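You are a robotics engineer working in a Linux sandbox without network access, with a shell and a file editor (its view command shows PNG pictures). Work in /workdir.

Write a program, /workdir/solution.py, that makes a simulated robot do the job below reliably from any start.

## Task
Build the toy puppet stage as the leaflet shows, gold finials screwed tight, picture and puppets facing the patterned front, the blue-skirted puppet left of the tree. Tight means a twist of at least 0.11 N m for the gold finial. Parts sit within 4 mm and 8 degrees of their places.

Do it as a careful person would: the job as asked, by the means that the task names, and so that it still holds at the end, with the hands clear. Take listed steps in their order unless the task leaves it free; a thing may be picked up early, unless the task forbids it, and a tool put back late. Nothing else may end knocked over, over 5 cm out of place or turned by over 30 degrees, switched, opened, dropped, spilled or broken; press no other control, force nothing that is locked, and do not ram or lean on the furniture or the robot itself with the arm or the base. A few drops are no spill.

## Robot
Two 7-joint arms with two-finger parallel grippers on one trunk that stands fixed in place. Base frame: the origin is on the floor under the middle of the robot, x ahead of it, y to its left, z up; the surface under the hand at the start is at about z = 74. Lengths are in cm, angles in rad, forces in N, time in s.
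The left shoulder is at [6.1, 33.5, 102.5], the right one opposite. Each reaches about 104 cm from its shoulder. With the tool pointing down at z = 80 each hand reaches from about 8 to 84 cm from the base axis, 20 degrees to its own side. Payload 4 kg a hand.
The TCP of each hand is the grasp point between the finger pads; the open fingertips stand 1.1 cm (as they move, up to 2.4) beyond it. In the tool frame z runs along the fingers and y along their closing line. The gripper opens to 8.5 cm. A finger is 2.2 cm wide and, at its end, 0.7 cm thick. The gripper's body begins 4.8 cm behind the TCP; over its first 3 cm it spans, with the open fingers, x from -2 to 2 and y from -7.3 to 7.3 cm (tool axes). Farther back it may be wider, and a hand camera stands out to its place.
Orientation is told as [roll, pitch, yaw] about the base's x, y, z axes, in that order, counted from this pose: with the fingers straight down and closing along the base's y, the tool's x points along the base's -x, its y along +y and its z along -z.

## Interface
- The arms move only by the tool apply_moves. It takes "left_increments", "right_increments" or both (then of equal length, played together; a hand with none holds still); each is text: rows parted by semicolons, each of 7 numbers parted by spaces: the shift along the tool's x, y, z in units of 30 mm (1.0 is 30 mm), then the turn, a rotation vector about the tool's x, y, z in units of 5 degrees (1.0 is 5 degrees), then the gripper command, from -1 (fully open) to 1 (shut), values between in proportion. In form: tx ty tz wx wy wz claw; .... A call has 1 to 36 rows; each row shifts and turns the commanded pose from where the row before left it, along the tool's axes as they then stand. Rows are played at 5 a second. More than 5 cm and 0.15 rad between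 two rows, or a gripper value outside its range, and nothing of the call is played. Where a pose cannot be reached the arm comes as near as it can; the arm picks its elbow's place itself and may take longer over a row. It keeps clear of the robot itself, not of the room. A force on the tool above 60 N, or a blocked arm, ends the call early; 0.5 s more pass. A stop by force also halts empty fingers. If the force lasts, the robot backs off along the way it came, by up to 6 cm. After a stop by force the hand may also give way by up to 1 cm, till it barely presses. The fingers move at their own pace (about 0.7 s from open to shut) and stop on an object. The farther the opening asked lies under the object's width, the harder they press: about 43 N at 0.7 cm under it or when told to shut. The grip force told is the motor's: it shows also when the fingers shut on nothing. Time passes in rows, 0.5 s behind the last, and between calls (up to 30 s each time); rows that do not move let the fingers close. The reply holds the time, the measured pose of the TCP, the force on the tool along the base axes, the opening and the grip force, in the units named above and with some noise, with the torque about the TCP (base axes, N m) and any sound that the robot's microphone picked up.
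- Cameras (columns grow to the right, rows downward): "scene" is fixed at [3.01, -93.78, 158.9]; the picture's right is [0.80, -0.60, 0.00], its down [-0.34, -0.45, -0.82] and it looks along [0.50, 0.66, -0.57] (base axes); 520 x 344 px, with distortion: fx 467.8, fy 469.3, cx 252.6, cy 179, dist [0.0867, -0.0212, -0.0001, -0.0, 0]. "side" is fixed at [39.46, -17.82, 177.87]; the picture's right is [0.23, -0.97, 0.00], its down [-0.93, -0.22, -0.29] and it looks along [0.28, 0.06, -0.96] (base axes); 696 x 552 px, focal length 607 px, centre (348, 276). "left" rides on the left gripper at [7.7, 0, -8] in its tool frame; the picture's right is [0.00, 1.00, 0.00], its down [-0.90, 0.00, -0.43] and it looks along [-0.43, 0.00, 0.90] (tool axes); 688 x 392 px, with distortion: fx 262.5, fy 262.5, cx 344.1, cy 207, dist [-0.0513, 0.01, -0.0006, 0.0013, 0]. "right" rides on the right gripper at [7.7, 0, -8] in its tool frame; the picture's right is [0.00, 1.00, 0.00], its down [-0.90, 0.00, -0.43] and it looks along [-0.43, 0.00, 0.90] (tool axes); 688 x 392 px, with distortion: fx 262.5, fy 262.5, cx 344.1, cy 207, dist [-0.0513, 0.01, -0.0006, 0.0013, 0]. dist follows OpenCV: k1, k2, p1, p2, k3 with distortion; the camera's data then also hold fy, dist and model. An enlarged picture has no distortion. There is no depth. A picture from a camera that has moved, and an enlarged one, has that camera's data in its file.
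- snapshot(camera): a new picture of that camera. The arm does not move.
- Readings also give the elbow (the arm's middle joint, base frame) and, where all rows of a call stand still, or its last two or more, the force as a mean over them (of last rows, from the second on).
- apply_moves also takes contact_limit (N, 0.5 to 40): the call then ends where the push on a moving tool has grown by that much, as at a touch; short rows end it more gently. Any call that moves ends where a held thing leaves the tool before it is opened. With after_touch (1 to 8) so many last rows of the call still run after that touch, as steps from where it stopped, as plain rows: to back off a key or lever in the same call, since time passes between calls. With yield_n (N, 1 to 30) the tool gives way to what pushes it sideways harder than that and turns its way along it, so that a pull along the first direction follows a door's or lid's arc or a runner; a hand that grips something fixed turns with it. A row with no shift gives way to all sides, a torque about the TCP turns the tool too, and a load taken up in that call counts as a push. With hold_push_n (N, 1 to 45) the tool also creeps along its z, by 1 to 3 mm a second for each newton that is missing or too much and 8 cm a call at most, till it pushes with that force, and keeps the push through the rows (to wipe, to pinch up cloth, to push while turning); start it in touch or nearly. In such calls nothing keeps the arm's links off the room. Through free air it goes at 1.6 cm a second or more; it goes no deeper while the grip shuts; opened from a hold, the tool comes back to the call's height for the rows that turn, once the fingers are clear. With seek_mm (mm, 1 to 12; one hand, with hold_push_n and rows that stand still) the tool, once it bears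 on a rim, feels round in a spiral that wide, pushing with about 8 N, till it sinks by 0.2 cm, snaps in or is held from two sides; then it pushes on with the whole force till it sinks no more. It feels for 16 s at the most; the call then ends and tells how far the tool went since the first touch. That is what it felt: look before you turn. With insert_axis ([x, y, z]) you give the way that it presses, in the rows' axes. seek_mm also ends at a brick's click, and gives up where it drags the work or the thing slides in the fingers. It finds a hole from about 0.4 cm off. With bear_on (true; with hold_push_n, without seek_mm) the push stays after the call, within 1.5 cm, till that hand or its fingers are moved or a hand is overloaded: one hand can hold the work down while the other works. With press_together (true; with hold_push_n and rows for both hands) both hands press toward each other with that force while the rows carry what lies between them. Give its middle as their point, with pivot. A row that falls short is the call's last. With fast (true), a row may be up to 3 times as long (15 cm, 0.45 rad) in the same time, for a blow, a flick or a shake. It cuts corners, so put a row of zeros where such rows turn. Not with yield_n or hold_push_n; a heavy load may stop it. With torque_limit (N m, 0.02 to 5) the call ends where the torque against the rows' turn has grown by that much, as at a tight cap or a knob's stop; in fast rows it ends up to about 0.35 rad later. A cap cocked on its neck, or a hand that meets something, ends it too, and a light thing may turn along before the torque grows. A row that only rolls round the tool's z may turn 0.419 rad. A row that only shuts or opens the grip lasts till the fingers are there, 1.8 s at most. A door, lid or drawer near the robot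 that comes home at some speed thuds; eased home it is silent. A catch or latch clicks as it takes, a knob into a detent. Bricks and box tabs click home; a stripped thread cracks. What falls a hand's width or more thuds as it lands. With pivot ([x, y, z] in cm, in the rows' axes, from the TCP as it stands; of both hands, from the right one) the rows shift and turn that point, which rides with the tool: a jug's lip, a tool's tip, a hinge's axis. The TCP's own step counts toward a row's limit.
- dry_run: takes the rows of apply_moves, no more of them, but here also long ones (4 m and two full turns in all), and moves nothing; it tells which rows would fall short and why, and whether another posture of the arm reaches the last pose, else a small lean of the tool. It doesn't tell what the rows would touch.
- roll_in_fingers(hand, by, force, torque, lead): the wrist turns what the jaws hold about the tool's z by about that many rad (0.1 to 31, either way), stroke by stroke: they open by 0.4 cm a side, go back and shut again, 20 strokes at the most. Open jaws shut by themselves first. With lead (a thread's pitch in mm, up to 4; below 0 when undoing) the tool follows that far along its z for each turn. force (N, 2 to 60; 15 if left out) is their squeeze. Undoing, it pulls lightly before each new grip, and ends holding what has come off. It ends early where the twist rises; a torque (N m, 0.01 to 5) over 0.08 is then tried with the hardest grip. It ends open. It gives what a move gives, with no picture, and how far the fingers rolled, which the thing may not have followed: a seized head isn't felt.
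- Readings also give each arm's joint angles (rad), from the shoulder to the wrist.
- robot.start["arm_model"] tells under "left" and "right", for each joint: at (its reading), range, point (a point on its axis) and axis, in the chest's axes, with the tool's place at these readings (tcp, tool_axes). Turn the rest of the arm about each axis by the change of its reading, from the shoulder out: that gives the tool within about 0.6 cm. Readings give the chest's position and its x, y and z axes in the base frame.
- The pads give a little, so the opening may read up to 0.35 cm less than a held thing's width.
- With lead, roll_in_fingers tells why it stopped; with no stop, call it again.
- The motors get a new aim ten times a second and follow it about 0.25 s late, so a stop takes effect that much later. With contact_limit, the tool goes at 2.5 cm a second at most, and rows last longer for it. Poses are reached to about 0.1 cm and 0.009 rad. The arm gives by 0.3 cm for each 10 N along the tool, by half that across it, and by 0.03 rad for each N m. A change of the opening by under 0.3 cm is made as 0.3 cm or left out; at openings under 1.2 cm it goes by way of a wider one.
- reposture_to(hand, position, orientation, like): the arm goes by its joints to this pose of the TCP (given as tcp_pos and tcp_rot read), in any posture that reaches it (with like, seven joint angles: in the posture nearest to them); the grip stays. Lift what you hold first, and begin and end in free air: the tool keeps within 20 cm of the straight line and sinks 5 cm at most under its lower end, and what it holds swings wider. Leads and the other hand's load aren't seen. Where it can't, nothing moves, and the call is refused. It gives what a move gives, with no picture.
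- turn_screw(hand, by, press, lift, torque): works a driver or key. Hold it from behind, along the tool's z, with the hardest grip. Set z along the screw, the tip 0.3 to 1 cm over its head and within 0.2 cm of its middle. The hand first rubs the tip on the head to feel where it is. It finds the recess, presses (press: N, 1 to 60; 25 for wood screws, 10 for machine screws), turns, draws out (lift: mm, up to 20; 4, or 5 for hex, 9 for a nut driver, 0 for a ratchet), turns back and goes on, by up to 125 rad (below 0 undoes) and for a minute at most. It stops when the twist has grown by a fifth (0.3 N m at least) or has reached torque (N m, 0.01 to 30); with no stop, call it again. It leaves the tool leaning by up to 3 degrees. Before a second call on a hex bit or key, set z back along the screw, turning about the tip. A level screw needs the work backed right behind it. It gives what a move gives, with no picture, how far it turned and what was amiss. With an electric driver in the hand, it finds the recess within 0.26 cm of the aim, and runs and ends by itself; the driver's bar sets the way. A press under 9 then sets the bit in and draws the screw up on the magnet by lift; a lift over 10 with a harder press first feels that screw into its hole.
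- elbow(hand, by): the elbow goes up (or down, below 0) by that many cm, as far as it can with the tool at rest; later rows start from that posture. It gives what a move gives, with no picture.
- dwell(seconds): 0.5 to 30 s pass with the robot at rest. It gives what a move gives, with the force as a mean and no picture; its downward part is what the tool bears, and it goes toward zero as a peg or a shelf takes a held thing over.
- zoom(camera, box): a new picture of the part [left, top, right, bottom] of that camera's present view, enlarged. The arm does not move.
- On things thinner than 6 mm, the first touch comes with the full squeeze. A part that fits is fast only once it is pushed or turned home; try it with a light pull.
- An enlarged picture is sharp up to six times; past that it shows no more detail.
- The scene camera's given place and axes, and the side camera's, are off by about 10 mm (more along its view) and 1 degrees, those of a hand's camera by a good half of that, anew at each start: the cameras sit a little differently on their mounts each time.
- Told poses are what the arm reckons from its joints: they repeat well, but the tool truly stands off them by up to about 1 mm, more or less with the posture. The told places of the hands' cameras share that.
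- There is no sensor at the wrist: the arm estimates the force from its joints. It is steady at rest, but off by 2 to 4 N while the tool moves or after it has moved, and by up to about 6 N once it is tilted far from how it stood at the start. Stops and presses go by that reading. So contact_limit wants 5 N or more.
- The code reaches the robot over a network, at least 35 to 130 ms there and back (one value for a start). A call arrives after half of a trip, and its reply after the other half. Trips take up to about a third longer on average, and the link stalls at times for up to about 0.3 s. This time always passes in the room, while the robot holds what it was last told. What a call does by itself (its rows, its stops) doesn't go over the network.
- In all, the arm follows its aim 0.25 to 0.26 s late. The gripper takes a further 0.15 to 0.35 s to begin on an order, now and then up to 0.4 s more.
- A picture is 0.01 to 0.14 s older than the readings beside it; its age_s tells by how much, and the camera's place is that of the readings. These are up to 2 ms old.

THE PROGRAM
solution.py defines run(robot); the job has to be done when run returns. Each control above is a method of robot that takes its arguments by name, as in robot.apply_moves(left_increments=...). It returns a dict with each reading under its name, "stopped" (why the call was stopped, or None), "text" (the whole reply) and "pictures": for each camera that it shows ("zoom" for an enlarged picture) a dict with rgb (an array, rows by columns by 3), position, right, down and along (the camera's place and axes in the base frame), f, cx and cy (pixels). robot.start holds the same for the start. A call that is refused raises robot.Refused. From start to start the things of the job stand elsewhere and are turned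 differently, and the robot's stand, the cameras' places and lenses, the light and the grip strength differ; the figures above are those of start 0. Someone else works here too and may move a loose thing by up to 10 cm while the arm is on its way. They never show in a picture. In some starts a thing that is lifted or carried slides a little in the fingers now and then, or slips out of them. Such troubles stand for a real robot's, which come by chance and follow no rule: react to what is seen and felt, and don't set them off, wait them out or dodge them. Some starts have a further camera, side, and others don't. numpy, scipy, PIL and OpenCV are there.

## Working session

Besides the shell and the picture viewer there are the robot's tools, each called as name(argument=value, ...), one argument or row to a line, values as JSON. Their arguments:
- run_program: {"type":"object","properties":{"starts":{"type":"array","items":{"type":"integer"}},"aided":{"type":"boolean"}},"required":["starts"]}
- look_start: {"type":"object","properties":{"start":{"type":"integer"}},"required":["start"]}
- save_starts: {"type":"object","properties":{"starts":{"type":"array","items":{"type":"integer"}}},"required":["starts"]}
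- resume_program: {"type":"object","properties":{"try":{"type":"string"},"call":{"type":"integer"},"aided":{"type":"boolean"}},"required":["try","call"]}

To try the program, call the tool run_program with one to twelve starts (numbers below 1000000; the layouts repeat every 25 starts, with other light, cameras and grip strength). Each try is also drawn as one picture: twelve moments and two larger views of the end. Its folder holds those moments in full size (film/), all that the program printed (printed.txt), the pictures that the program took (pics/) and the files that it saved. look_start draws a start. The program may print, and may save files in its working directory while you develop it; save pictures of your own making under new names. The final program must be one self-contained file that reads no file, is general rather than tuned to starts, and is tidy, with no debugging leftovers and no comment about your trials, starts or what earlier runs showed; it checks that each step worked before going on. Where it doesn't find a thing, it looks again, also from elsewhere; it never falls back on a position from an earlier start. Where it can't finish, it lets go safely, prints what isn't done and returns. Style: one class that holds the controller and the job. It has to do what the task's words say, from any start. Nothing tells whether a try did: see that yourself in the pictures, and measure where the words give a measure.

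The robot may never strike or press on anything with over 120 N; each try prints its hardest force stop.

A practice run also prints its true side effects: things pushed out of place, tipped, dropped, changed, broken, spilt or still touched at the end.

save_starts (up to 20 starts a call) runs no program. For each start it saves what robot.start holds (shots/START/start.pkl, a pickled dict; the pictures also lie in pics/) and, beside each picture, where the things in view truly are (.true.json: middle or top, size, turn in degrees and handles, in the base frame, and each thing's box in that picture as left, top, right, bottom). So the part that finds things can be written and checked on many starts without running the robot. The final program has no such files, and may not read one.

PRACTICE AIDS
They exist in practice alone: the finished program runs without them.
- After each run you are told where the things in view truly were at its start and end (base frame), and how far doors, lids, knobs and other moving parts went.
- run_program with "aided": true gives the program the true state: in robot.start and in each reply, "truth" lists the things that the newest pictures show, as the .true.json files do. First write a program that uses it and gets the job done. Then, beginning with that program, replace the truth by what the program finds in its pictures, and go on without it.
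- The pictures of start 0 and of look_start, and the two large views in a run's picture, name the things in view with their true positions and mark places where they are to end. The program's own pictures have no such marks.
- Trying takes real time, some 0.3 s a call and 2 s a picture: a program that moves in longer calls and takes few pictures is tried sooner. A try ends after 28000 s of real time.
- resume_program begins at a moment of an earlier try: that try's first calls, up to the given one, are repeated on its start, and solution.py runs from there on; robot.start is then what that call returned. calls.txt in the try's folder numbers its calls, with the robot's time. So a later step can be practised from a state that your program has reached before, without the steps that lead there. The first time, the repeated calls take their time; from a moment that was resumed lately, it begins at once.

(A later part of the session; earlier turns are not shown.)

run_program(
  starts=[301,302,303,304,306,307,308,309,311,314,316,323],
  aided=true,
)

```text
start 301: the program ran to its end; ended at 884 s after 633 calls; force stops 0; side effects: none; picture: runs/039_start301/film.png
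truly, at the start (base frame, cm): stage floor middle [67.5, -11.0, 75.2], turned -99.0 degrees; grooved stage post middle [83.2, 17.2, 84.2], turned -119.0 degrees; black trestle middle [74.4, 22.1, 77.4], turned -119.0 degrees; grooved stage post middle [78.3, 8.5, 84.2], turned 61.0 degrees; black trestle middle [69.6, 13.4, 77.4], turned -119.0 degrees; painted backdrop middle [68.0, -43.5, 81.8], turned -92.0 degrees; carved gable middle [56.1, -4.7, 76.7], turned -106.0 degrees; green banana trunk middle [47.4, -32.0, 75.4], turned -102.0 degrees; blue-skirted little puppet middle [57.0, -51.1, 79.7], turned -92.0 degrees; leaf-shaped tree middle [57.7, -34.1, 80.0], turned -92.0 degrees; red-faced little puppet middle [57.3, -42.6, 79.7], turned -92.0 degrees; gold finial middle [67.6, 27.5, 75.5], turned -78.0 degrees; gold finial middle [56.5, 21.8, 75.5], turned -81.0 degrees; figure holder middle [62.0, -43.3, 75.1], turned -92.0 degrees; post holder middle [75.9, 15.5, 75.1], turned -119.0 degrees
truly, at the end (base frame, cm): stage floor middle [67.5, -11.1, 75.2], turned -99.0 degrees; grooved stage post middle [73.7, 0.6, 84.4], turned -99.0 degrees; black trestle middle [65.3, -1.4, 77.6], turned -99.0 degrees; grooved stage post middle [69.7, -24.1, 84.4], turned 81.0 degrees; black trestle middle [60.8, 5.7, 74.7], turned -118.0 degrees; painted backdrop middle [71.7, -11.8, 83.8], turned -99.0 degrees; carved gable middle [71.7, -11.8, 94.1], turned -99.0 degrees; green banana trunk middle [47.4, -32.0, 75.4], turned -102.0 degrees; blue-skirted little puppet middle [57.0, -51.1, 79.7], turned -92.0 degrees; leaf-shaped tree middle [57.7, -34.1, 80.0], turned -92.0 degrees; red-faced little puppet middle [57.3, -42.6, 79.7], turned -92.0 degrees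; gold finial middle [67.5, 27.4, 75.5], turned -75.0 degrees; gold finial middle [56.5, 21.8, 75.5], turned -81.0 degrees; post holder middle [76.0, 15.5, 75.1], turned -119.0 degrees; stage leaflet middle [92.1, -14.4, 87.3], turned -95.0 degrees; figure holder middle [62.0, -43.3, 75.1], turned -92.0 degrees
RESULT right post True
RESULT left post True
RESULT backdrop True
RESULT gable True
282 the right trestle slipped out of the fingers
360 not found: right trestle
439 not found: right trestle
500 no grip suits the right trestle
522 no grip suits the right trestle
RESULT right trestle False
537 the left trestle slipped out of the fingers
RESULT left trestle True

start 302: the program ran to its end; ended at 1961 s after 1146 calls; force stops 0; side effects: none; picture: runs/039_start302/film.png
truly, at the start (base frame, cm): stage floor middle [67.5, -11.0, 75.2], turned -99.0 degrees; grooved stage post middle [82.8, 21.0, 84.2], turned -104.0 degrees; black trestle middle [73.1, 23.5, 77.4], turned -104.0 degrees; grooved stage post middle [80.3, 11.3, 84.2], turned 76.0 degrees; black trestle middle [70.7, 13.8, 77.4], turned -104.0 degrees; painted backdrop middle [70.7, -47.9, 81.8], turned -102.0 degrees; carved gable middle [52.7, -5.1, 76.7], turned -99.0 degrees; green banana trunk middle [47.5, -32.6, 75.4], turned -107.0 degrees; blue-skirted little puppet middle [58.6, -53.5, 79.7], turned -102.0 degrees; leaf-shaped tree middle [62.1, -36.8, 80.0], turned -102.0 degrees; red-faced little puppet middle [60.3, -45.1, 79.7], turned -102.0 degrees; gold finial middle [61.9, 26.4, 75.5], turned -77.0 degrees; gold finial middle [54.9, 23.7, 75.5], turned -93.0 degrees; figure holder middle [64.8, -46.6, 75.1], turned -102.0 degrees
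truly, at the end (base frame, cm): stage floor middle [67.5, -11.0, 75.2], turned -99.0 degrees; grooved stage post middle [73.7, 0.6, 84.4], turned -99.0 degrees; black trestle middle [65.3, -1.3, 77.6], turned -99.0 degrees; grooved stage post middle [69.6, -24.1, 84.4], turned 81.0 degrees; black trestle middle [62.3, -19.5, 77.6], turned -99.0 degrees; painted backdrop middle [71.7, -11.7, 83.8], turned -100.0 degrees; carved gable middle [71.7, -11.7, 94.1], turned -99.0 degrees; green banana trunk middle [63.9, -10.3, 79.7], turned -99.0 degrees; blue-skirted little puppet middle [56.0, -44.0, 75.3], turned 158.0 degrees; leaf-shaped tree middle [63.9, -10.3, 84.9], turned -100.0 degrees; red-faced little puppet middle [62.2, -28.7, 77.0], turned -164.0 degrees; gold finial middle [61.9, 26.4, 75.5], turned -77.0 degrees; gold finial middle [54.9, 23.7, 75.5], turned -93.0 degrees; figure holder middle [64.8, -46.6, 75.1], turned -102.0 degrees
RESULT right post True
RESULT left post True
RESULT backdrop True
RESULT gable True
RESULT right trestle True
353 the left trestle slipped out of the fingers
RESULT left trestle True
455 the trunk slipped out of the fingers
RESULT trunk True
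RESULT tree True
608 the blue puppet slipped out of the fingers
642 no grip suits the blue puppet
661 no grip suits the blue puppet
679 no grip suits the blue puppet
697 no grip suits the blue puppet
RESULT blue puppet False
710 the red puppet slipped out of the fingers
829 not found: red puppet
938 not found: red puppet
1042 not found: red puppet
1143 not found: red puppet
RESULT red puppet False

start 303: the program ran to its end; ended at 798 s after 618 calls; force stops 0; side effects: none; picture: runs/039_start303/film.png
truly, at the start (base frame, cm): stage floor middle [67.5, -11.0, 75.2], turned -99.0 degrees; grooved stage post middle [80.1, 28.9, 84.2], turned -74.0 degrees; black trestle middle [70.4, 26.1, 77.4], turned -74.0 degrees; grooved stage post middle [82.8, 19.3, 84.2], turned 106.0 degrees; black trestle middle [73.2, 16.5, 77.4], turned -74.0 degrees; painted backdrop middle [73.3, -47.1, 81.8], turned -89.0 degrees; carved gable middle [59.6, 0.3, 76.7], turned -117.0 degrees; green banana trunk middle [48.4, -30.2, 75.4], turned -100.0 degrees; blue-skirted little puppet middle [62.8, -55.2, 79.7], turned -89.0 degrees; leaf-shaped tree middle [62.5, -38.2, 80.0], turned -89.0 degrees; red-faced little puppet middle [62.6, -46.7, 79.7], turned -89.0 degrees; gold finial middle [57.1, 13.1, 75.5], turned -127.0 degrees; gold finial middle [55.3, 25.4, 75.5], turned -66.0 degrees
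truly, at the end (base frame, cm): stage floor middle [67.6, -11.0, 75.2], turned -99.0 degrees; grooved stage post middle [73.7, 0.6, 84.5], turned -99.0 degrees; black trestle middle [70.4, 26.1, 77.4], turned -74.0 degrees; grooved stage post middle [69.7, -24.0, 84.5], turned 81.0 degrees; black trestle middle [73.1, 16.5, 77.4], turned -74.0 degrees; painted backdrop middle [71.7, -11.7, 83.8], turned -99.0 degrees; carved gable middle [71.7, -11.6, 94.1], turned -99.0 degrees; green banana trunk middle [48.4, -30.2, 75.4], turned -100.0 degrees; blue-skirted little puppet middle [62.8, -55.2, 79.7], turned -89.0 degrees; leaf-shaped tree middle [62.4, -38.2, 80.0], turned -89.0 degrees; red-faced little puppet middle [62.5, -46.7, 79.7], turned -89.0 degrees; gold finial middle [69.7, -24.1, 94.9], turned 47.0 degrees; gold finial middle [73.7, 0.7, 94.9], turned 157.0 degrees; post holder middle [76.1, 22.6, 75.1], turned -74.0 degrees; stage leaflet middle [92.7, -11.0, 87.3], turned -97.0 degrees
truly, parts that move: desk fan speed dial turns from 0 (shut) to 120 (open) degrees: 0 at the start, 0 to 0 on the way, 0 at the end
RESULT right post True
96 the left post slipped out of the fingers
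RESULT left post True
RESULT backdrop True
262 the gable slipped out of the fingers
RESULT gable True
407 the right finial slipped out of the fingers
RESULT right finial True
513 the left finial slipped out of the fingers
556 the left hand has no clear way
RESULT left finial True

start 304: the program ran to its end; ended at 2370 s after 1493 calls; force stops 0; side effects: none; picture: runs/039_start304/film.png
truly, at the start (base frame, cm): stage floor middle [67.5, -11.0, 75.2], turned -99.0 degrees; grooved stage post middle [82.9, 22.1, 84.2], turned -81.0 degrees; black trestle middle [73.0, 20.5, 77.4], turned -81.0 degrees; grooved stage post middle [84.5, 12.2, 84.2], turned 99.0 degrees; black trestle middle [74.7, 10.6, 77.4], turned -81.0 degrees; painted backdrop middle [67.7, -46.8, 81.8], turned -86.0 degrees; carved gable middle [54.7, -2.7, 76.7], turned -119.0 degrees; green banana trunk middle [47.4, -32.0, 75.4], turned -102.0 degrees; blue-skirted little puppet middle [57.6, -55.5, 79.7], turned -86.0 degrees; leaf-shaped tree middle [56.4, -38.5, 80.0], turned -86.0 degrees; red-faced little puppet middle [57.0, -47.0, 79.7], turned -86.0 degrees; gold finial middle [69.2, 28.8, 75.5], turned -122.0 degrees; gold finial middle [53.2, 16.4, 75.5], turned -124.0 degrees
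truly, at the end (base frame, cm): stage floor middle [67.6, -11.0, 75.2], turned -99.0 degrees; grooved stage post middle [73.7, 0.6, 84.4], turned -99.0 degrees; black trestle middle [57.8, -3.5, 74.7], turned 19.0 degrees; grooved stage post middle [69.8, -24.1, 84.4], turned 81.0 degrees; black trestle middle [68.3, -25.6, 78.6], turned -107.0 degrees; painted backdrop middle [71.7, -11.7, 83.8], turned -99.0 degrees; carved gable middle [71.8, -11.7, 94.1], turned -99.0 degrees; green banana trunk middle [64.0, -10.5, 77.8], turned -98.0 degrees; blue-skirted little puppet middle [64.9, -5.1, 82.7], turned -102.0 degrees; leaf-shaped tree middle [64.0, -10.6, 83.0], turned -100.0 degrees; red-faced little puppet middle [60.2, -37.7, 77.4], turned -24.0 degrees; gold finial middle [69.2, 28.8, 75.5], turned -122.0 degrees; gold finial middle [53.2, 16.4, 75.5], turned -124.0 degrees; figure holder middle [61.8, -47.2, 75.1], turned -86.0 degrees
RESULT right post True
RESULT left post True
RESULT backdrop True
RESULT gable True
RESULT right trestle True
346 the left trestle slipped out of the fingers
434 not found: left trestle
RESULT left trestle True
530 the trunk slipped out of the fingers
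641 the trunk would not go home
718 the trunk would not go home
826 the trunk would not go home
RESULT trunk True
RESULT tree True
954 the blue puppet slipped out of the fingers
RESULT blue puppet True
1077 the red puppet slipped out of the fingers
1180 not found: red puppet
1291 not found: red puppet
1394 not found: red puppet
1491 not found: red puppet
RESULT red puppet False

start 306: the program ran to its end; ended at 644 s after 521 calls; force stops 0; side effects: none; picture: runs/039_start306/film.png
truly, at the start (base frame, cm): stage floor middle [67.5, -11.0, 75.2], turned -99.0 degrees; grooved stage post middle [75.1, 16.8, 84.2], turned -124.0 degrees; black trestle middle [66.9, 22.5, 77.4], turned -124.0 degrees; grooved stage post middle [69.5, 8.6, 84.2], turned 56.0 degrees; black trestle middle [61.2, 14.2, 77.4], turned -124.0 degrees; painted backdrop middle [70.6, -47.9, 81.8], turned -92.0 degrees; carved gable middle [56.6, -6.8, 76.7], turned -101.0 degrees; green banana trunk middle [48.7, -32.3, 75.4], turned -107.0 degrees; blue-skirted little puppet middle [59.7, -55.5, 79.7], turned -92.0 degrees; leaf-shaped tree middle [60.2, -38.5, 80.0], turned -92.0 degrees; red-faced little puppet middle [59.9, -47.0, 79.7], turned -92.0 degrees; gold finial middle [56.6, 31.2, 75.5], turned -85.0 degrees; gold finial middle [55.2, 23.2, 75.5], turned -67.0 degrees; post holder middle [67.8, 15.8, 75.1], turned -124.0 degrees; figure holder middle [64.7, -47.7, 75.1], turned -92.0 degrees
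truly, at the end (base frame, cm): stage floor middle [67.5, -11.0, 75.2], turned -99.0 degrees; grooved stage post middle [73.7, 0.7, 84.4], turned -100.0 degrees; black trestle middle [65.2, -1.3, 77.6], turned -100.0 degrees; grooved stage post middle [69.7, -24.0, 84.4], turned 80.0 degrees; black trestle middle [62.6, 7.0, 75.9], turned -124.0 degrees; painted backdrop middle [71.7, -11.7, 83.8], turned -99.0 degrees; carved gable middle [71.6, -11.7, 94.1], turned -99.0 degrees; green banana trunk middle [48.7, -32.3, 75.4], turned -107.0 degrees; blue-skirted little puppet middle [59.7, -55.5, 79.7], turned -92.0 degrees; leaf-shaped tree middle [60.2, -38.5, 80.0], turned -92.0 degrees; red-faced little puppet middle [59.9, -47.0, 79.7], turned -92.0 degrees; gold finial middle [56.6, 31.2, 75.5], turned -85.0 degrees; gold finial middle [55.2, 23.2, 75.5], turned -67.0 degrees; post holder middle [67.8, 15.8, 75.1], turned -124.0 degrees; stage leaflet middle [89.8, -17.6, 87.3], turned -98.0 degrees; figure holder middle [64.7, -47.7, 75.1], turned -92.0 degrees
truly, parts that move: desk fan vanes turns from 0 (shut) to 180 (open) degrees: 0 at the start, 0 to 0 on the way, 0 at the end; desk fan speed dial turns from 0 (shut) to 120 (open) degrees: 0 at the start, 0 to 0 on the way, 0 at the end
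RESULT right post True
RESULT left post True
RESULT backdrop True
RESULT gable True
309 the right trestle slipped out of the fingers
391 no grip suits the right trestle
424 no grip suits the right trestle
444 no grip suits the right trestle
464 no grip suits the right trestle
RESULT right trestle False
RESULT left trestle True

start 307: the program ran to its end; ended at 996 s after 756 calls; force stops 0; side effects: none; picture: runs/039_start307/film.png
truly, at the start (base frame, cm): stage floor middle [67.5, -11.0, 75.2], turned -99.0 degrees; grooved stage post middle [80.2, 21.0, 84.2], turned -93.0 degrees; black trestle middle [70.2, 21.4, 77.4], turned -93.0 degrees; grooved stage post middle [79.7, 11.0, 84.2], turned 87.0 degrees; black trestle middle [69.7, 11.4, 77.4], turned -93.0 degrees; painted backdrop middle [71.6, -44.4, 81.8], turned -77.0 degrees; carved gable middle [55.4, -4.9, 76.7], turned -102.0 degrees; green banana trunk middle [47.6, -29.6, 75.4], turned -104.0 degrees; blue-skirted little puppet middle [63.0, -54.6, 79.7], turned -77.0 degrees; leaf-shaped tree middle [59.1, -38.1, 80.0], turned -77.0 degrees; red-faced little puppet middle [61.0, -46.4, 79.7], turned -77.0 degrees; gold finial middle [63.4, 30.7, 75.5], turned -80.0 degrees; gold finial middle [59.3, 24.1, 75.5], turned -92.0 degrees; post holder middle [74.4, 16.2, 75.1], turned -93.0 degrees; figure holder middle [65.8, -45.8, 75.1], turned -77.0 degrees; stage leaflet middle [89.5, -15.6, 87.3], turned -109.0 degrees
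truly, at the end (base frame, cm): stage floor middle [67.6, -11.0, 75.2], turned -99.0 degrees; grooved stage post middle [73.8, 0.6, 84.4], turned -99.0 degrees; black trestle middle [65.3, -1.3, 77.6], turned -99.0 degrees; grooved stage post middle [69.7, -24.1, 84.4], turned 81.0 degrees; black trestle middle [62.4, -19.5, 77.6], turned 81.0 degrees; painted backdrop middle [71.7, -11.7, 83.8], turned -100.0 degrees; carved gable middle [71.8, -11.7, 94.1], turned -99.0 degrees; green banana trunk middle [63.9, -10.4, 79.7], turned 81.0 degrees; blue-skirted little puppet middle [64.9, -4.8, 84.6], turned -99.0 degrees; leaf-shaped tree middle [58.8, -16.8, 76.3], turned 24.0 degrees; red-faced little puppet middle [63.0, -15.9, 84.6], turned -100.0 degrees; gold finial middle [63.4, 30.7, 75.5], turned -80.0 degrees; gold finial middle [59.3, 24.1, 75.5], turned -92.0 degrees; stage leaflet middle [89.5, -15.6, 87.3], turned -109.0 degrees; figure holder middle [65.7, -45.8, 75.1], turned -77.0 degrees; post holder middle [74.4, 16.2, 75.1], turned -93.0 degrees
RESULT right post True
RESULT left post True
RESULT backdrop True
RESULT gable True
277 the right trestle slipped out of the fingers
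RESULT right trestle True
RESULT left trestle True
428 the trunk slipped out of the fingers
RESULT trunk True
538 the tree slipped out of the fingers
566 no grip suits the tree
584 no grip suits the tree
602 no grip suits the tree
620 no grip suits the tree
RESULT tree False
635 the blue puppet slipped out of the fingers
RESULT blue puppet True
RESULT red puppet True

start 308: the program ran to its end; ended at 745 s after 593 calls; force stops 0; side effects: none; picture: runs/039_start308/film.png
truly, at the start (base frame, cm): stage floor middle [67.5, -11.0, 75.2], turned -99.0 degrees; grooved stage post middle [78.5, 23.2, 84.2], turned -65.0 degrees; black trestle middle [69.4, 19.0, 77.4], turned -65.0 degrees; grooved stage post middle [82.6, 14.1, 84.2], turned 115.0 degrees; black trestle middle [73.5, 9.9, 77.4], turned -65.0 degrees; painted backdrop middle [67.2, -39.4, 81.8], turned -99.0 degrees; carved gable middle [55.0, -4.4, 76.7], turned -118.0 degrees; green banana trunk middle [47.4, -32.0, 75.4], turned -102.0 degrees; blue-skirted little puppet middle [55.5, -45.7, 79.7], turned -99.0 degrees; leaf-shaped tree middle [57.9, -28.9, 80.0], turned -99.0 degrees; red-faced little puppet middle [56.6, -37.3, 79.7], turned -99.0 degrees; gold finial middle [64.0, 31.4, 75.5], turned -87.0 degrees; gold finial middle [61.9, 25.0, 75.5], turned -109.0 degrees; figure holder middle [61.3, -38.5, 75.1], turned -99.0 degrees
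truly, at the end (base frame, cm): stage floor middle [67.6, -11.0, 75.2], turned -99.0 degrees; grooved stage post middle [73.7, 0.7, 84.4], turned -100.0 degrees; black trestle middle [65.3, -1.4, 77.6], turned -100.0 degrees; grooved stage post middle [69.6, -24.0, 84.4], turned 81.0 degrees; black trestle middle [62.3, -19.5, 77.6], turned -99.0 degrees; painted backdrop middle [71.7, -11.6, 83.8], turned -99.0 degrees; carved gable middle [71.7, -11.7, 94.1], turned 81.0 degrees; green banana trunk middle [50.6, -26.1, 75.6], turned -104.0 degrees; blue-skirted little puppet middle [55.5, -45.7, 79.7], turned -99.0 degrees; leaf-shaped tree middle [57.9, -28.9, 80.0], turned -99.0 degrees; red-faced little puppet middle [56.6, -37.3, 79.7], turned -99.0 degrees; gold finial middle [64.0, 31.4, 75.5], turned -87.0 degrees; gold finial middle [61.9, 25.0, 75.5], turned -109.0 degrees; figure holder middle [61.3, -38.5, 75.1], turned -99.0 degrees
RESULT right post True
RESULT left post True
RESULT backdrop True
268 the gable slipped out of the fingers
RESULT gable True
RESULT right trestle True
RESULT left trestle True
505 the trunk slipped out of the fingers
536 no grip suits the trunk
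554 no grip suits the trunk
573 no grip suits the trunk
591 no grip suits the trunk
RESULT trunk False

start 309: the program ran to its end; ended at 723 s after 531 calls; force stops 0; side effects: none; picture: runs/039_start309/film.png
truly, at the start (base frame, cm): stage floor middle [67.5, -11.0, 75.2], turned -99.0 degrees; grooved stage post middle [82.6, 22.0, 84.2], turned -79.0 degrees; black trestle middle [72.8, 20.1, 77.4], turned -79.0 degrees; grooved stage post middle [84.5, 12.2, 84.2], turned 101.0 degrees; black trestle middle [74.7, 10.3, 77.4], turned -79.0 degrees; painted backdrop middle [71.7, -46.7, 81.8], turned -81.0 degrees; carved gable middle [56.3, -6.6, 76.7], turned -85.0 degrees; green banana trunk middle [48.1, -30.0, 75.4], turned -106.0 degrees; blue-skirted little puppet middle [62.4, -56.2, 79.7], turned -81.0 degrees; leaf-shaped tree middle [59.8, -39.4, 80.0], turned -81.0 degrees; red-faced little puppet middle [61.0, -47.8, 79.7], turned -81.0 degrees; gold finial middle [70.2, 29.8, 75.5], turned -115.0 degrees; gold finial middle [54.3, 17.4, 75.5], turned -132.0 degrees; figure holder middle [65.8, -47.6, 75.1], turned -81.0 degrees
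truly, at the end (base frame, cm): stage floor middle [67.5, -11.0, 75.2], turned -99.0 degrees; grooved stage post middle [73.7, 0.6, 84.5], turned -99.0 degrees; black trestle middle [72.8, 20.1, 77.4], turned -79.0 degrees; grooved stage post middle [69.7, -24.0, 84.5], turned 81.0 degrees; black trestle middle [74.7, 10.3, 77.4], turned -79.0 degrees; painted backdrop middle [71.7, -11.7, 83.8], turned -99.0 degrees; carved gable middle [71.7, -11.7, 94.1], turned -99.0 degrees; green banana trunk middle [48.1, -30.0, 75.4], turned -106.0 degrees; blue-skirted little puppet middle [62.3, -56.2, 79.7], turned -81.0 degrees; leaf-shaped tree middle [59.5, -39.5, 80.0], turned -81.0 degrees; red-faced little puppet middle [60.8, -47.9, 79.7], turned -81.0 degrees; gold finial middle [73.7, 0.7, 94.9], turned -87.0 degrees; gold finial middle [69.7, -24.1, 94.9], turned 85.0 degrees; stage leaflet middle [91.8, -16.6, 87.3], turned -105.0 degrees; post holder middle [78.1, 16.0, 75.1], turned -79.0 degrees; figure holder middle [65.6, -47.6, 75.1], turned -81.0 degrees
53 the right post slipped out of the fingers
RESULT right post True
RESULT left post True
RESULT backdrop True
259 the gable slipped out of the fingers
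RESULT gable True
373 the right finial slipped out of the fingers
RESULT right finial True
458 the left finial slipped out of the fingers
RESULT left finial True

start 311: the program ran to its end; ended at 757 s after 606 calls; force stops 0; side effects: none; picture: runs/039_start311/film.png
truly, at the start (base frame, cm): stage floor middle [67.5, -11.0, 75.2], turned -99.0 degrees; grooved stage post middle [85.2, 23.4, 84.2], turned -109.0 degrees; black trestle middle [75.8, 26.7, 77.4], turned -109.0 degrees; grooved stage post middle [81.9, 13.9, 84.2], turned 71.0 degrees; black trestle middle [72.5, 17.2, 77.4], turned -109.0 degrees; painted backdrop middle [73.6, -44.9, 81.8], turned -83.0 degrees; carved gable middle [54.2, 0.1, 76.7], turned -97.0 degrees; green banana trunk middle [47.1, -31.3, 75.4], turned -101.0 degrees; blue-skirted little puppet middle [64.1, -54.2, 79.7], turned -83.0 degrees; leaf-shaped tree middle [61.8, -37.4, 80.0], turned -83.0 degrees; red-faced little puppet middle [62.9, -45.8, 79.7], turned -83.0 degrees; gold finial middle [68.0, 29.8, 75.5], turned -135.0 degrees; gold finial middle [63.6, 13.5, 75.5], turned -77.0 degrees; post holder middle [78.4, 20.5, 75.1], turned -109.0 degrees; figure holder middle [67.7, -45.7, 75.1], turned -83.0 degrees
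truly, at the end (base frame, cm): stage floor middle [67.6, -11.0, 75.2], turned -99.0 degrees; grooved stage post middle [73.7, 0.6, 84.5], turned -100.0 degrees; black trestle middle [75.8, 26.7, 77.4], turned -109.0 degrees; grooved stage post middle [69.7, -24.1, 84.4], turned 81.0 degrees; black trestle middle [72.4, 17.3, 77.4], turned -109.0 degrees; painted backdrop middle [71.7, -11.8, 83.8], turned -99.0 degrees; carved gable middle [71.8, -11.8, 94.1], turned -99.0 degrees; green banana trunk middle [47.1, -31.3, 75.4], turned -101.0 degrees; blue-skirted little puppet middle [64.1, -54.2, 79.7], turned -83.0 degrees; leaf-shaped tree middle [61.8, -37.4, 80.0], turned -83.0 degrees; red-faced little puppet middle [62.9, -45.8, 79.7], turned -83.0 degrees; gold finial middle [73.7, 0.6, 94.9], turned -115.0 degrees; gold finial middle [69.7, -24.2, 94.9], turned -137.0 degrees; stage leaflet middle [94.1, -14.2, 87.3], turned -99.0 degrees; post holder middle [78.4, 20.5, 75.1], turned -109.0 degrees; figure holder middle [67.7, -45.7, 75.1], turned -83.0 degrees
RESULT right post True
110 the left post slipped out of the fingers
RESULT left post True
RESULT backdrop True
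343 the gable slipped out of the fingers
RESULT gable True
449 the right finial slipped out of the fingers
RESULT right finial True
531 the left finial slipped out of the fingers
RESULT left finial True

start 314: the program ran to its end; ended at 938 s after 672 calls; force stops 0; side effects: none; picture: runs/039_start314/film.png
truly, at the start (base frame, cm): stage floor middle [67.5, -11.0, 75.2], turned -99.0 degrees; grooved stage post middle [86.0, 20.3, 84.2], turned -110.0 degrees; black trestle middle [76.6, 23.7, 77.4], turned -110.0 degrees; grooved stage post middle [82.6, 10.9, 84.2], turned 70.0 degrees; black trestle middle [73.2, 14.3, 77.4], turned -110.0 degrees; painted backdrop middle [70.0, -47.1, 81.8], turned -121.0 degrees; carved gable middle [54.8, -4.2, 76.7], turned -89.0 degrees; green banana trunk middle [48.4, -32.1, 75.4], turned -96.0 degrees; blue-skirted little puppet middle [56.8, -48.5, 79.7], turned -121.0 degrees; leaf-shaped tree middle [65.4, -33.9, 80.0], turned -121.0 degrees; red-faced little puppet middle [61.0, -41.2, 79.7], turned -121.0 degrees; gold finial middle [64.8, 24.2, 75.5], turned -106.0 degrees; gold finial middle [53.0, 15.1, 75.5], turned -81.0 degrees; figure holder middle [64.9, -44.1, 75.1], turned -121.0 degrees; post holder middle [79.1, 17.5, 75.1], turned -110.0 degrees
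truly, at the end (base frame, cm): stage floor middle [67.6, -11.0, 75.2], turned -99.0 degrees; grooved stage post middle [73.7, 0.7, 84.4], turned -100.0 degrees; black trestle middle [73.0, 28.9, 75.9], turned 148.0 degrees; grooved stage post middle [69.7, -24.0, 84.4], turned 81.0 degrees; black trestle middle [65.3, -1.3, 77.6], turned 81.0 degrees; painted backdrop middle [71.7, -11.7, 83.8], turned -99.0 degrees; carved gable middle [71.7, -11.7, 94.1], turned -99.0 degrees; green banana trunk middle [48.4, -32.1, 75.4], turned -96.0 degrees; blue-skirted little puppet middle [56.8, -48.5, 79.7], turned -121.0 degrees; leaf-shaped tree middle [65.4, -33.9, 80.0], turned -121.0 degrees; red-faced little puppet middle [61.0, -41.2, 79.7], turned -121.0 degrees; gold finial middle [64.8, 24.2, 75.5], turned -106.0 degrees; gold finial middle [53.0, 15.1, 75.5], turned -81.0 degrees; post holder middle [79.1, 17.5, 75.1], turned -110.0 degrees; stage leaflet middle [92.8, -13.5, 87.3], turned -105.0 degrees; figure holder middle [64.9, -44.1, 75.1], turned -121.0 degrees
RESULT right post True
RESULT left post True
RESULT backdrop True
RESULT gable True
285 the right trestle slipped out of the fingers
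380 the right trestle was moved
444 no grip suits the right trestle
464 no grip suits the right trestle
484 no grip suits the right trestle
RESULT right trestle False
499 the left trestle slipped out of the fingers
590 not found: left trestle
RESULT left trestle True

start 316: the program ran to its end; ended at 816 s after 585 calls; force stops 0; side effects: none; picture: runs/039_start316/film.png
truly, at the start (base frame, cm): stage floor middle [67.8, -10.8, 75.2], turned -99.0 degrees; grooved stage post middle [79.7, 26.4, 84.2], turned -71.0 degrees; black trestle middle [70.3, 23.1, 77.4], turned -71.0 degrees; grooved stage post middle [83.0, 17.0, 84.2], turned 109.0 degrees; black trestle middle [73.6, 13.6, 77.4], turned -71.0 degrees; painted backdrop middle [66.6, -47.1, 81.8], turned -104.0 degrees; carved gable middle [59.1, -1.0, 76.7], turned -102.0 degrees; green banana trunk middle [47.0, -28.8, 75.4], turned -99.0 degrees; blue-skirted little puppet middle [54.4, -52.4, 79.7], turned -104.0 degrees; leaf-shaped tree middle [58.4, -35.9, 80.0], turned -104.0 degrees; red-faced little puppet middle [56.3, -44.1, 79.7], turned -104.0 degrees; gold finial middle [59.7, 32.9, 75.5], turned -75.0 degrees; gold finial middle [54.9, 16.7, 75.5], turned -123.0 degrees; post holder middle [76.2, 19.9, 75.1], turned -71.0 degrees; figure holder middle [60.9, -45.7, 75.1], turned -104.0 degrees
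truly, at the end (base frame, cm): stage floor middle [67.8, -10.8, 75.2], turned -98.0 degrees; grooved stage post middle [73.8, 1.0, 84.5], turned -98.0 degrees; black trestle middle [70.3, 23.1, 77.4], turned -71.0 degrees; grooved stage post middle [70.1, -23.8, 84.5], turned 81.0 degrees; black trestle middle [73.6, 13.7, 77.4], turned -71.0 degrees; painted backdrop middle [72.0, -11.3, 83.8], turned -98.0 degrees; carved gable middle [72.0, -11.4, 94.1], turned -98.0 degrees; green banana trunk middle [47.0, -28.8, 75.4], turned -99.0 degrees; blue-skirted little puppet middle [54.4, -52.4, 79.7], turned -104.0 degrees; leaf-shaped tree middle [58.4, -35.9, 80.0], turned -104.0 degrees; red-faced little puppet middle [56.3, -44.1, 79.7], turned -104.0 degrees; gold finial middle [73.8, 1.2, 94.9], turned -24.0 degrees; gold finial middle [70.1, -23.9, 94.9], turned -76.0 degrees; post holder middle [76.2, 19.9, 75.1], turned -71.0 degrees; stage leaflet middle [87.0, -15.2, 87.3], turned -105.0 degrees
truly, parts that move: desk fan vanes turns from 0 (shut) to 180 (open) degrees: 0 at the start, 0 to 0 on the way, 0 at the end; desk fan speed dial turns from 0 (shut) to 120 (open) degrees: 0 at the start, 0 to 0 on the way, 0 at the end
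65 the right post slipped out of the fingers
RESULT right post True
RESULT left post True
RESULT backdrop True
277 the gable slipped out of the fingers
RESULT gable True
404 the right finial slipped out of the fingers
RESULT right finial True
502 the left finial slipped out of the fingers
RESULT left finial True

start 323: the program ran to its end; ended at 1010 s after 560 calls; force stops 0; side effects: stage trunk on the floor; picture: runs/039_start323/film.png
truly, at the start (base frame, cm): stage floor middle [67.5, -11.0, 75.2], turned -99.0 degrees; grooved stage post middle [88.3, 23.7, 84.2], turned -110.0 degrees; black trestle middle [78.9, 27.1, 77.4], turned -110.0 degrees; grooved stage post middle [84.9, 14.3, 84.2], turned 70.0 degrees; black trestle middle [75.5, 17.7, 77.4], turned -110.0 degrees; painted backdrop middle [68.3, -46.3, 81.8], turned -97.0 degrees; carved gable middle [58.9, 0.5, 76.7], turned -95.0 degrees; green banana trunk middle [48.3, -31.7, 75.4], turned -112.0 degrees; blue-skirted little puppet middle [56.8, -52.9, 79.7], turned -97.0 degrees; leaf-shaped tree middle [58.8, -36.0, 80.0], turned -97.0 degrees; red-faced little puppet middle [57.7, -44.5, 79.7], turned -97.0 degrees; gold finial middle [60.1, 32.0, 75.5], turned -135.0 degrees; gold finial middle [55.2, 22.3, 75.5], turned -66.0 degrees; figure holder middle [62.4, -45.6, 75.1], turned -97.0 degrees; post holder middle [81.4, 20.9, 75.1], turned -110.0 degrees
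truly, at the end (base frame, cm): stage floor middle [67.5, -11.0, 75.2], turned -99.0 degrees; grooved stage post middle [73.7, 0.6, 84.4], turned -100.0 degrees; black trestle middle [65.3, -1.4, 77.6], turned -99.0 degrees; grooved stage post middle [69.6, -24.0, 84.4], turned 81.0 degrees; black trestle middle [62.3, -19.5, 77.6], turned -99.0 degrees; painted backdrop middle [71.6, -11.6, 83.8], turned -99.0 degrees; carved gable middle [60.3, -2.6, 76.7], turned -100.0 degrees; green banana trunk middle [23.1, 20.9, 1.6], turned 120.0 degrees; blue-skirted little puppet middle [56.8, -52.9, 79.7], turned -97.0 degrees; leaf-shaped tree middle [58.8, -36.0, 80.0], turned -97.0 degrees; red-faced little puppet middle [57.7, -44.5, 79.7], turned -97.0 degrees; gold finial middle [60.1, 32.0, 75.5], turned -135.0 degrees; gold finial middle [55.2, 22.3, 75.5], turned -66.0 degrees; figure holder middle [62.4, -45.6, 75.1], turned -97.0 degrees
truly, parts that move: desk fan speed dial turns from 0 (shut) to 120 (open) degrees: 0 at the start, 0 to 0 on the way, 0 at the end
RESULT right post True
RESULT left post True
RESULT backdrop True
221 the gable slipped out of the fingers
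251 no grip suits the gable
271 no grip suits the gable
291 no grip suits the gable
311 no grip suits the gable
RESULT gable False
RESULT right trestle True
RESULT left trestle True
418 the trunk slipped out of the fingers
456 not found: trunk
490 not found: trunk
524 not found: trunk
558 not found: trunk
RESULT trunk False
```

```bash
cd /workdir; ls; ls work work/src; wc -l work/src/*.py; ls runs | tail -30
```

```text
pics
runs
shots
solution.py
start0
work
work:
R_post.npy
__pycache__
arm.py
cal0.py
cal_start0.npy
dev.py
devrun.py
droptest.py
ed.py
entries.py
fall.py
full_wrapper.py
m.png
m0.txt
m1.png
m1.txt
m2.png
m_blue.png
m_fini.png
m_gabl.png
m_post.png
mk.sh
mock.py
mont.py
mount1.pkl
mount12.pkl
mount3.pkl
mount7.pkl
o1.txt
o2.txt
off.py
ov.py
pupdata.pkl
resid.py
side0.png
side12.png
side18.png
side24.png
side6.png
slides.py
src
src_020
src_025
src_029
src_030
src_032
src_036
src_039
stage.py
summ.py
summ.txt
t.py
t1.py
t10.py
t11.py
t12.py
t2.py
t3.py
t4.py
t5.py
t6.py
t7.py
t8.py
t9.py
tight.py

work/src:
a_geometry.py
b_kit.py
c_seeing.py
d_arm.py
e_plan.py
f_job.py
   215 work/src/a_geometry.py
   124 work/src/b_kit.py
   376 work/src/c_seeing.py
   180 work/src/d_arm.py
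   203 work/src/e_plan.py
  1096 work/src/f_job.py
  2194 total
032_start106
032_start107
032_start108
032_start109
032_start110
032_start111
032_start112
033_start226
033_start227
033_start228
034_start228
035_start228
036_start228
037_start105
037_start12
037_start20
037_start228
038_start12
039_start301
039_start302
039_start303
039_start304
039_start306
039_start307
039_start308
039_start309
039_start311
039_start314
039_start316
039_start323
```

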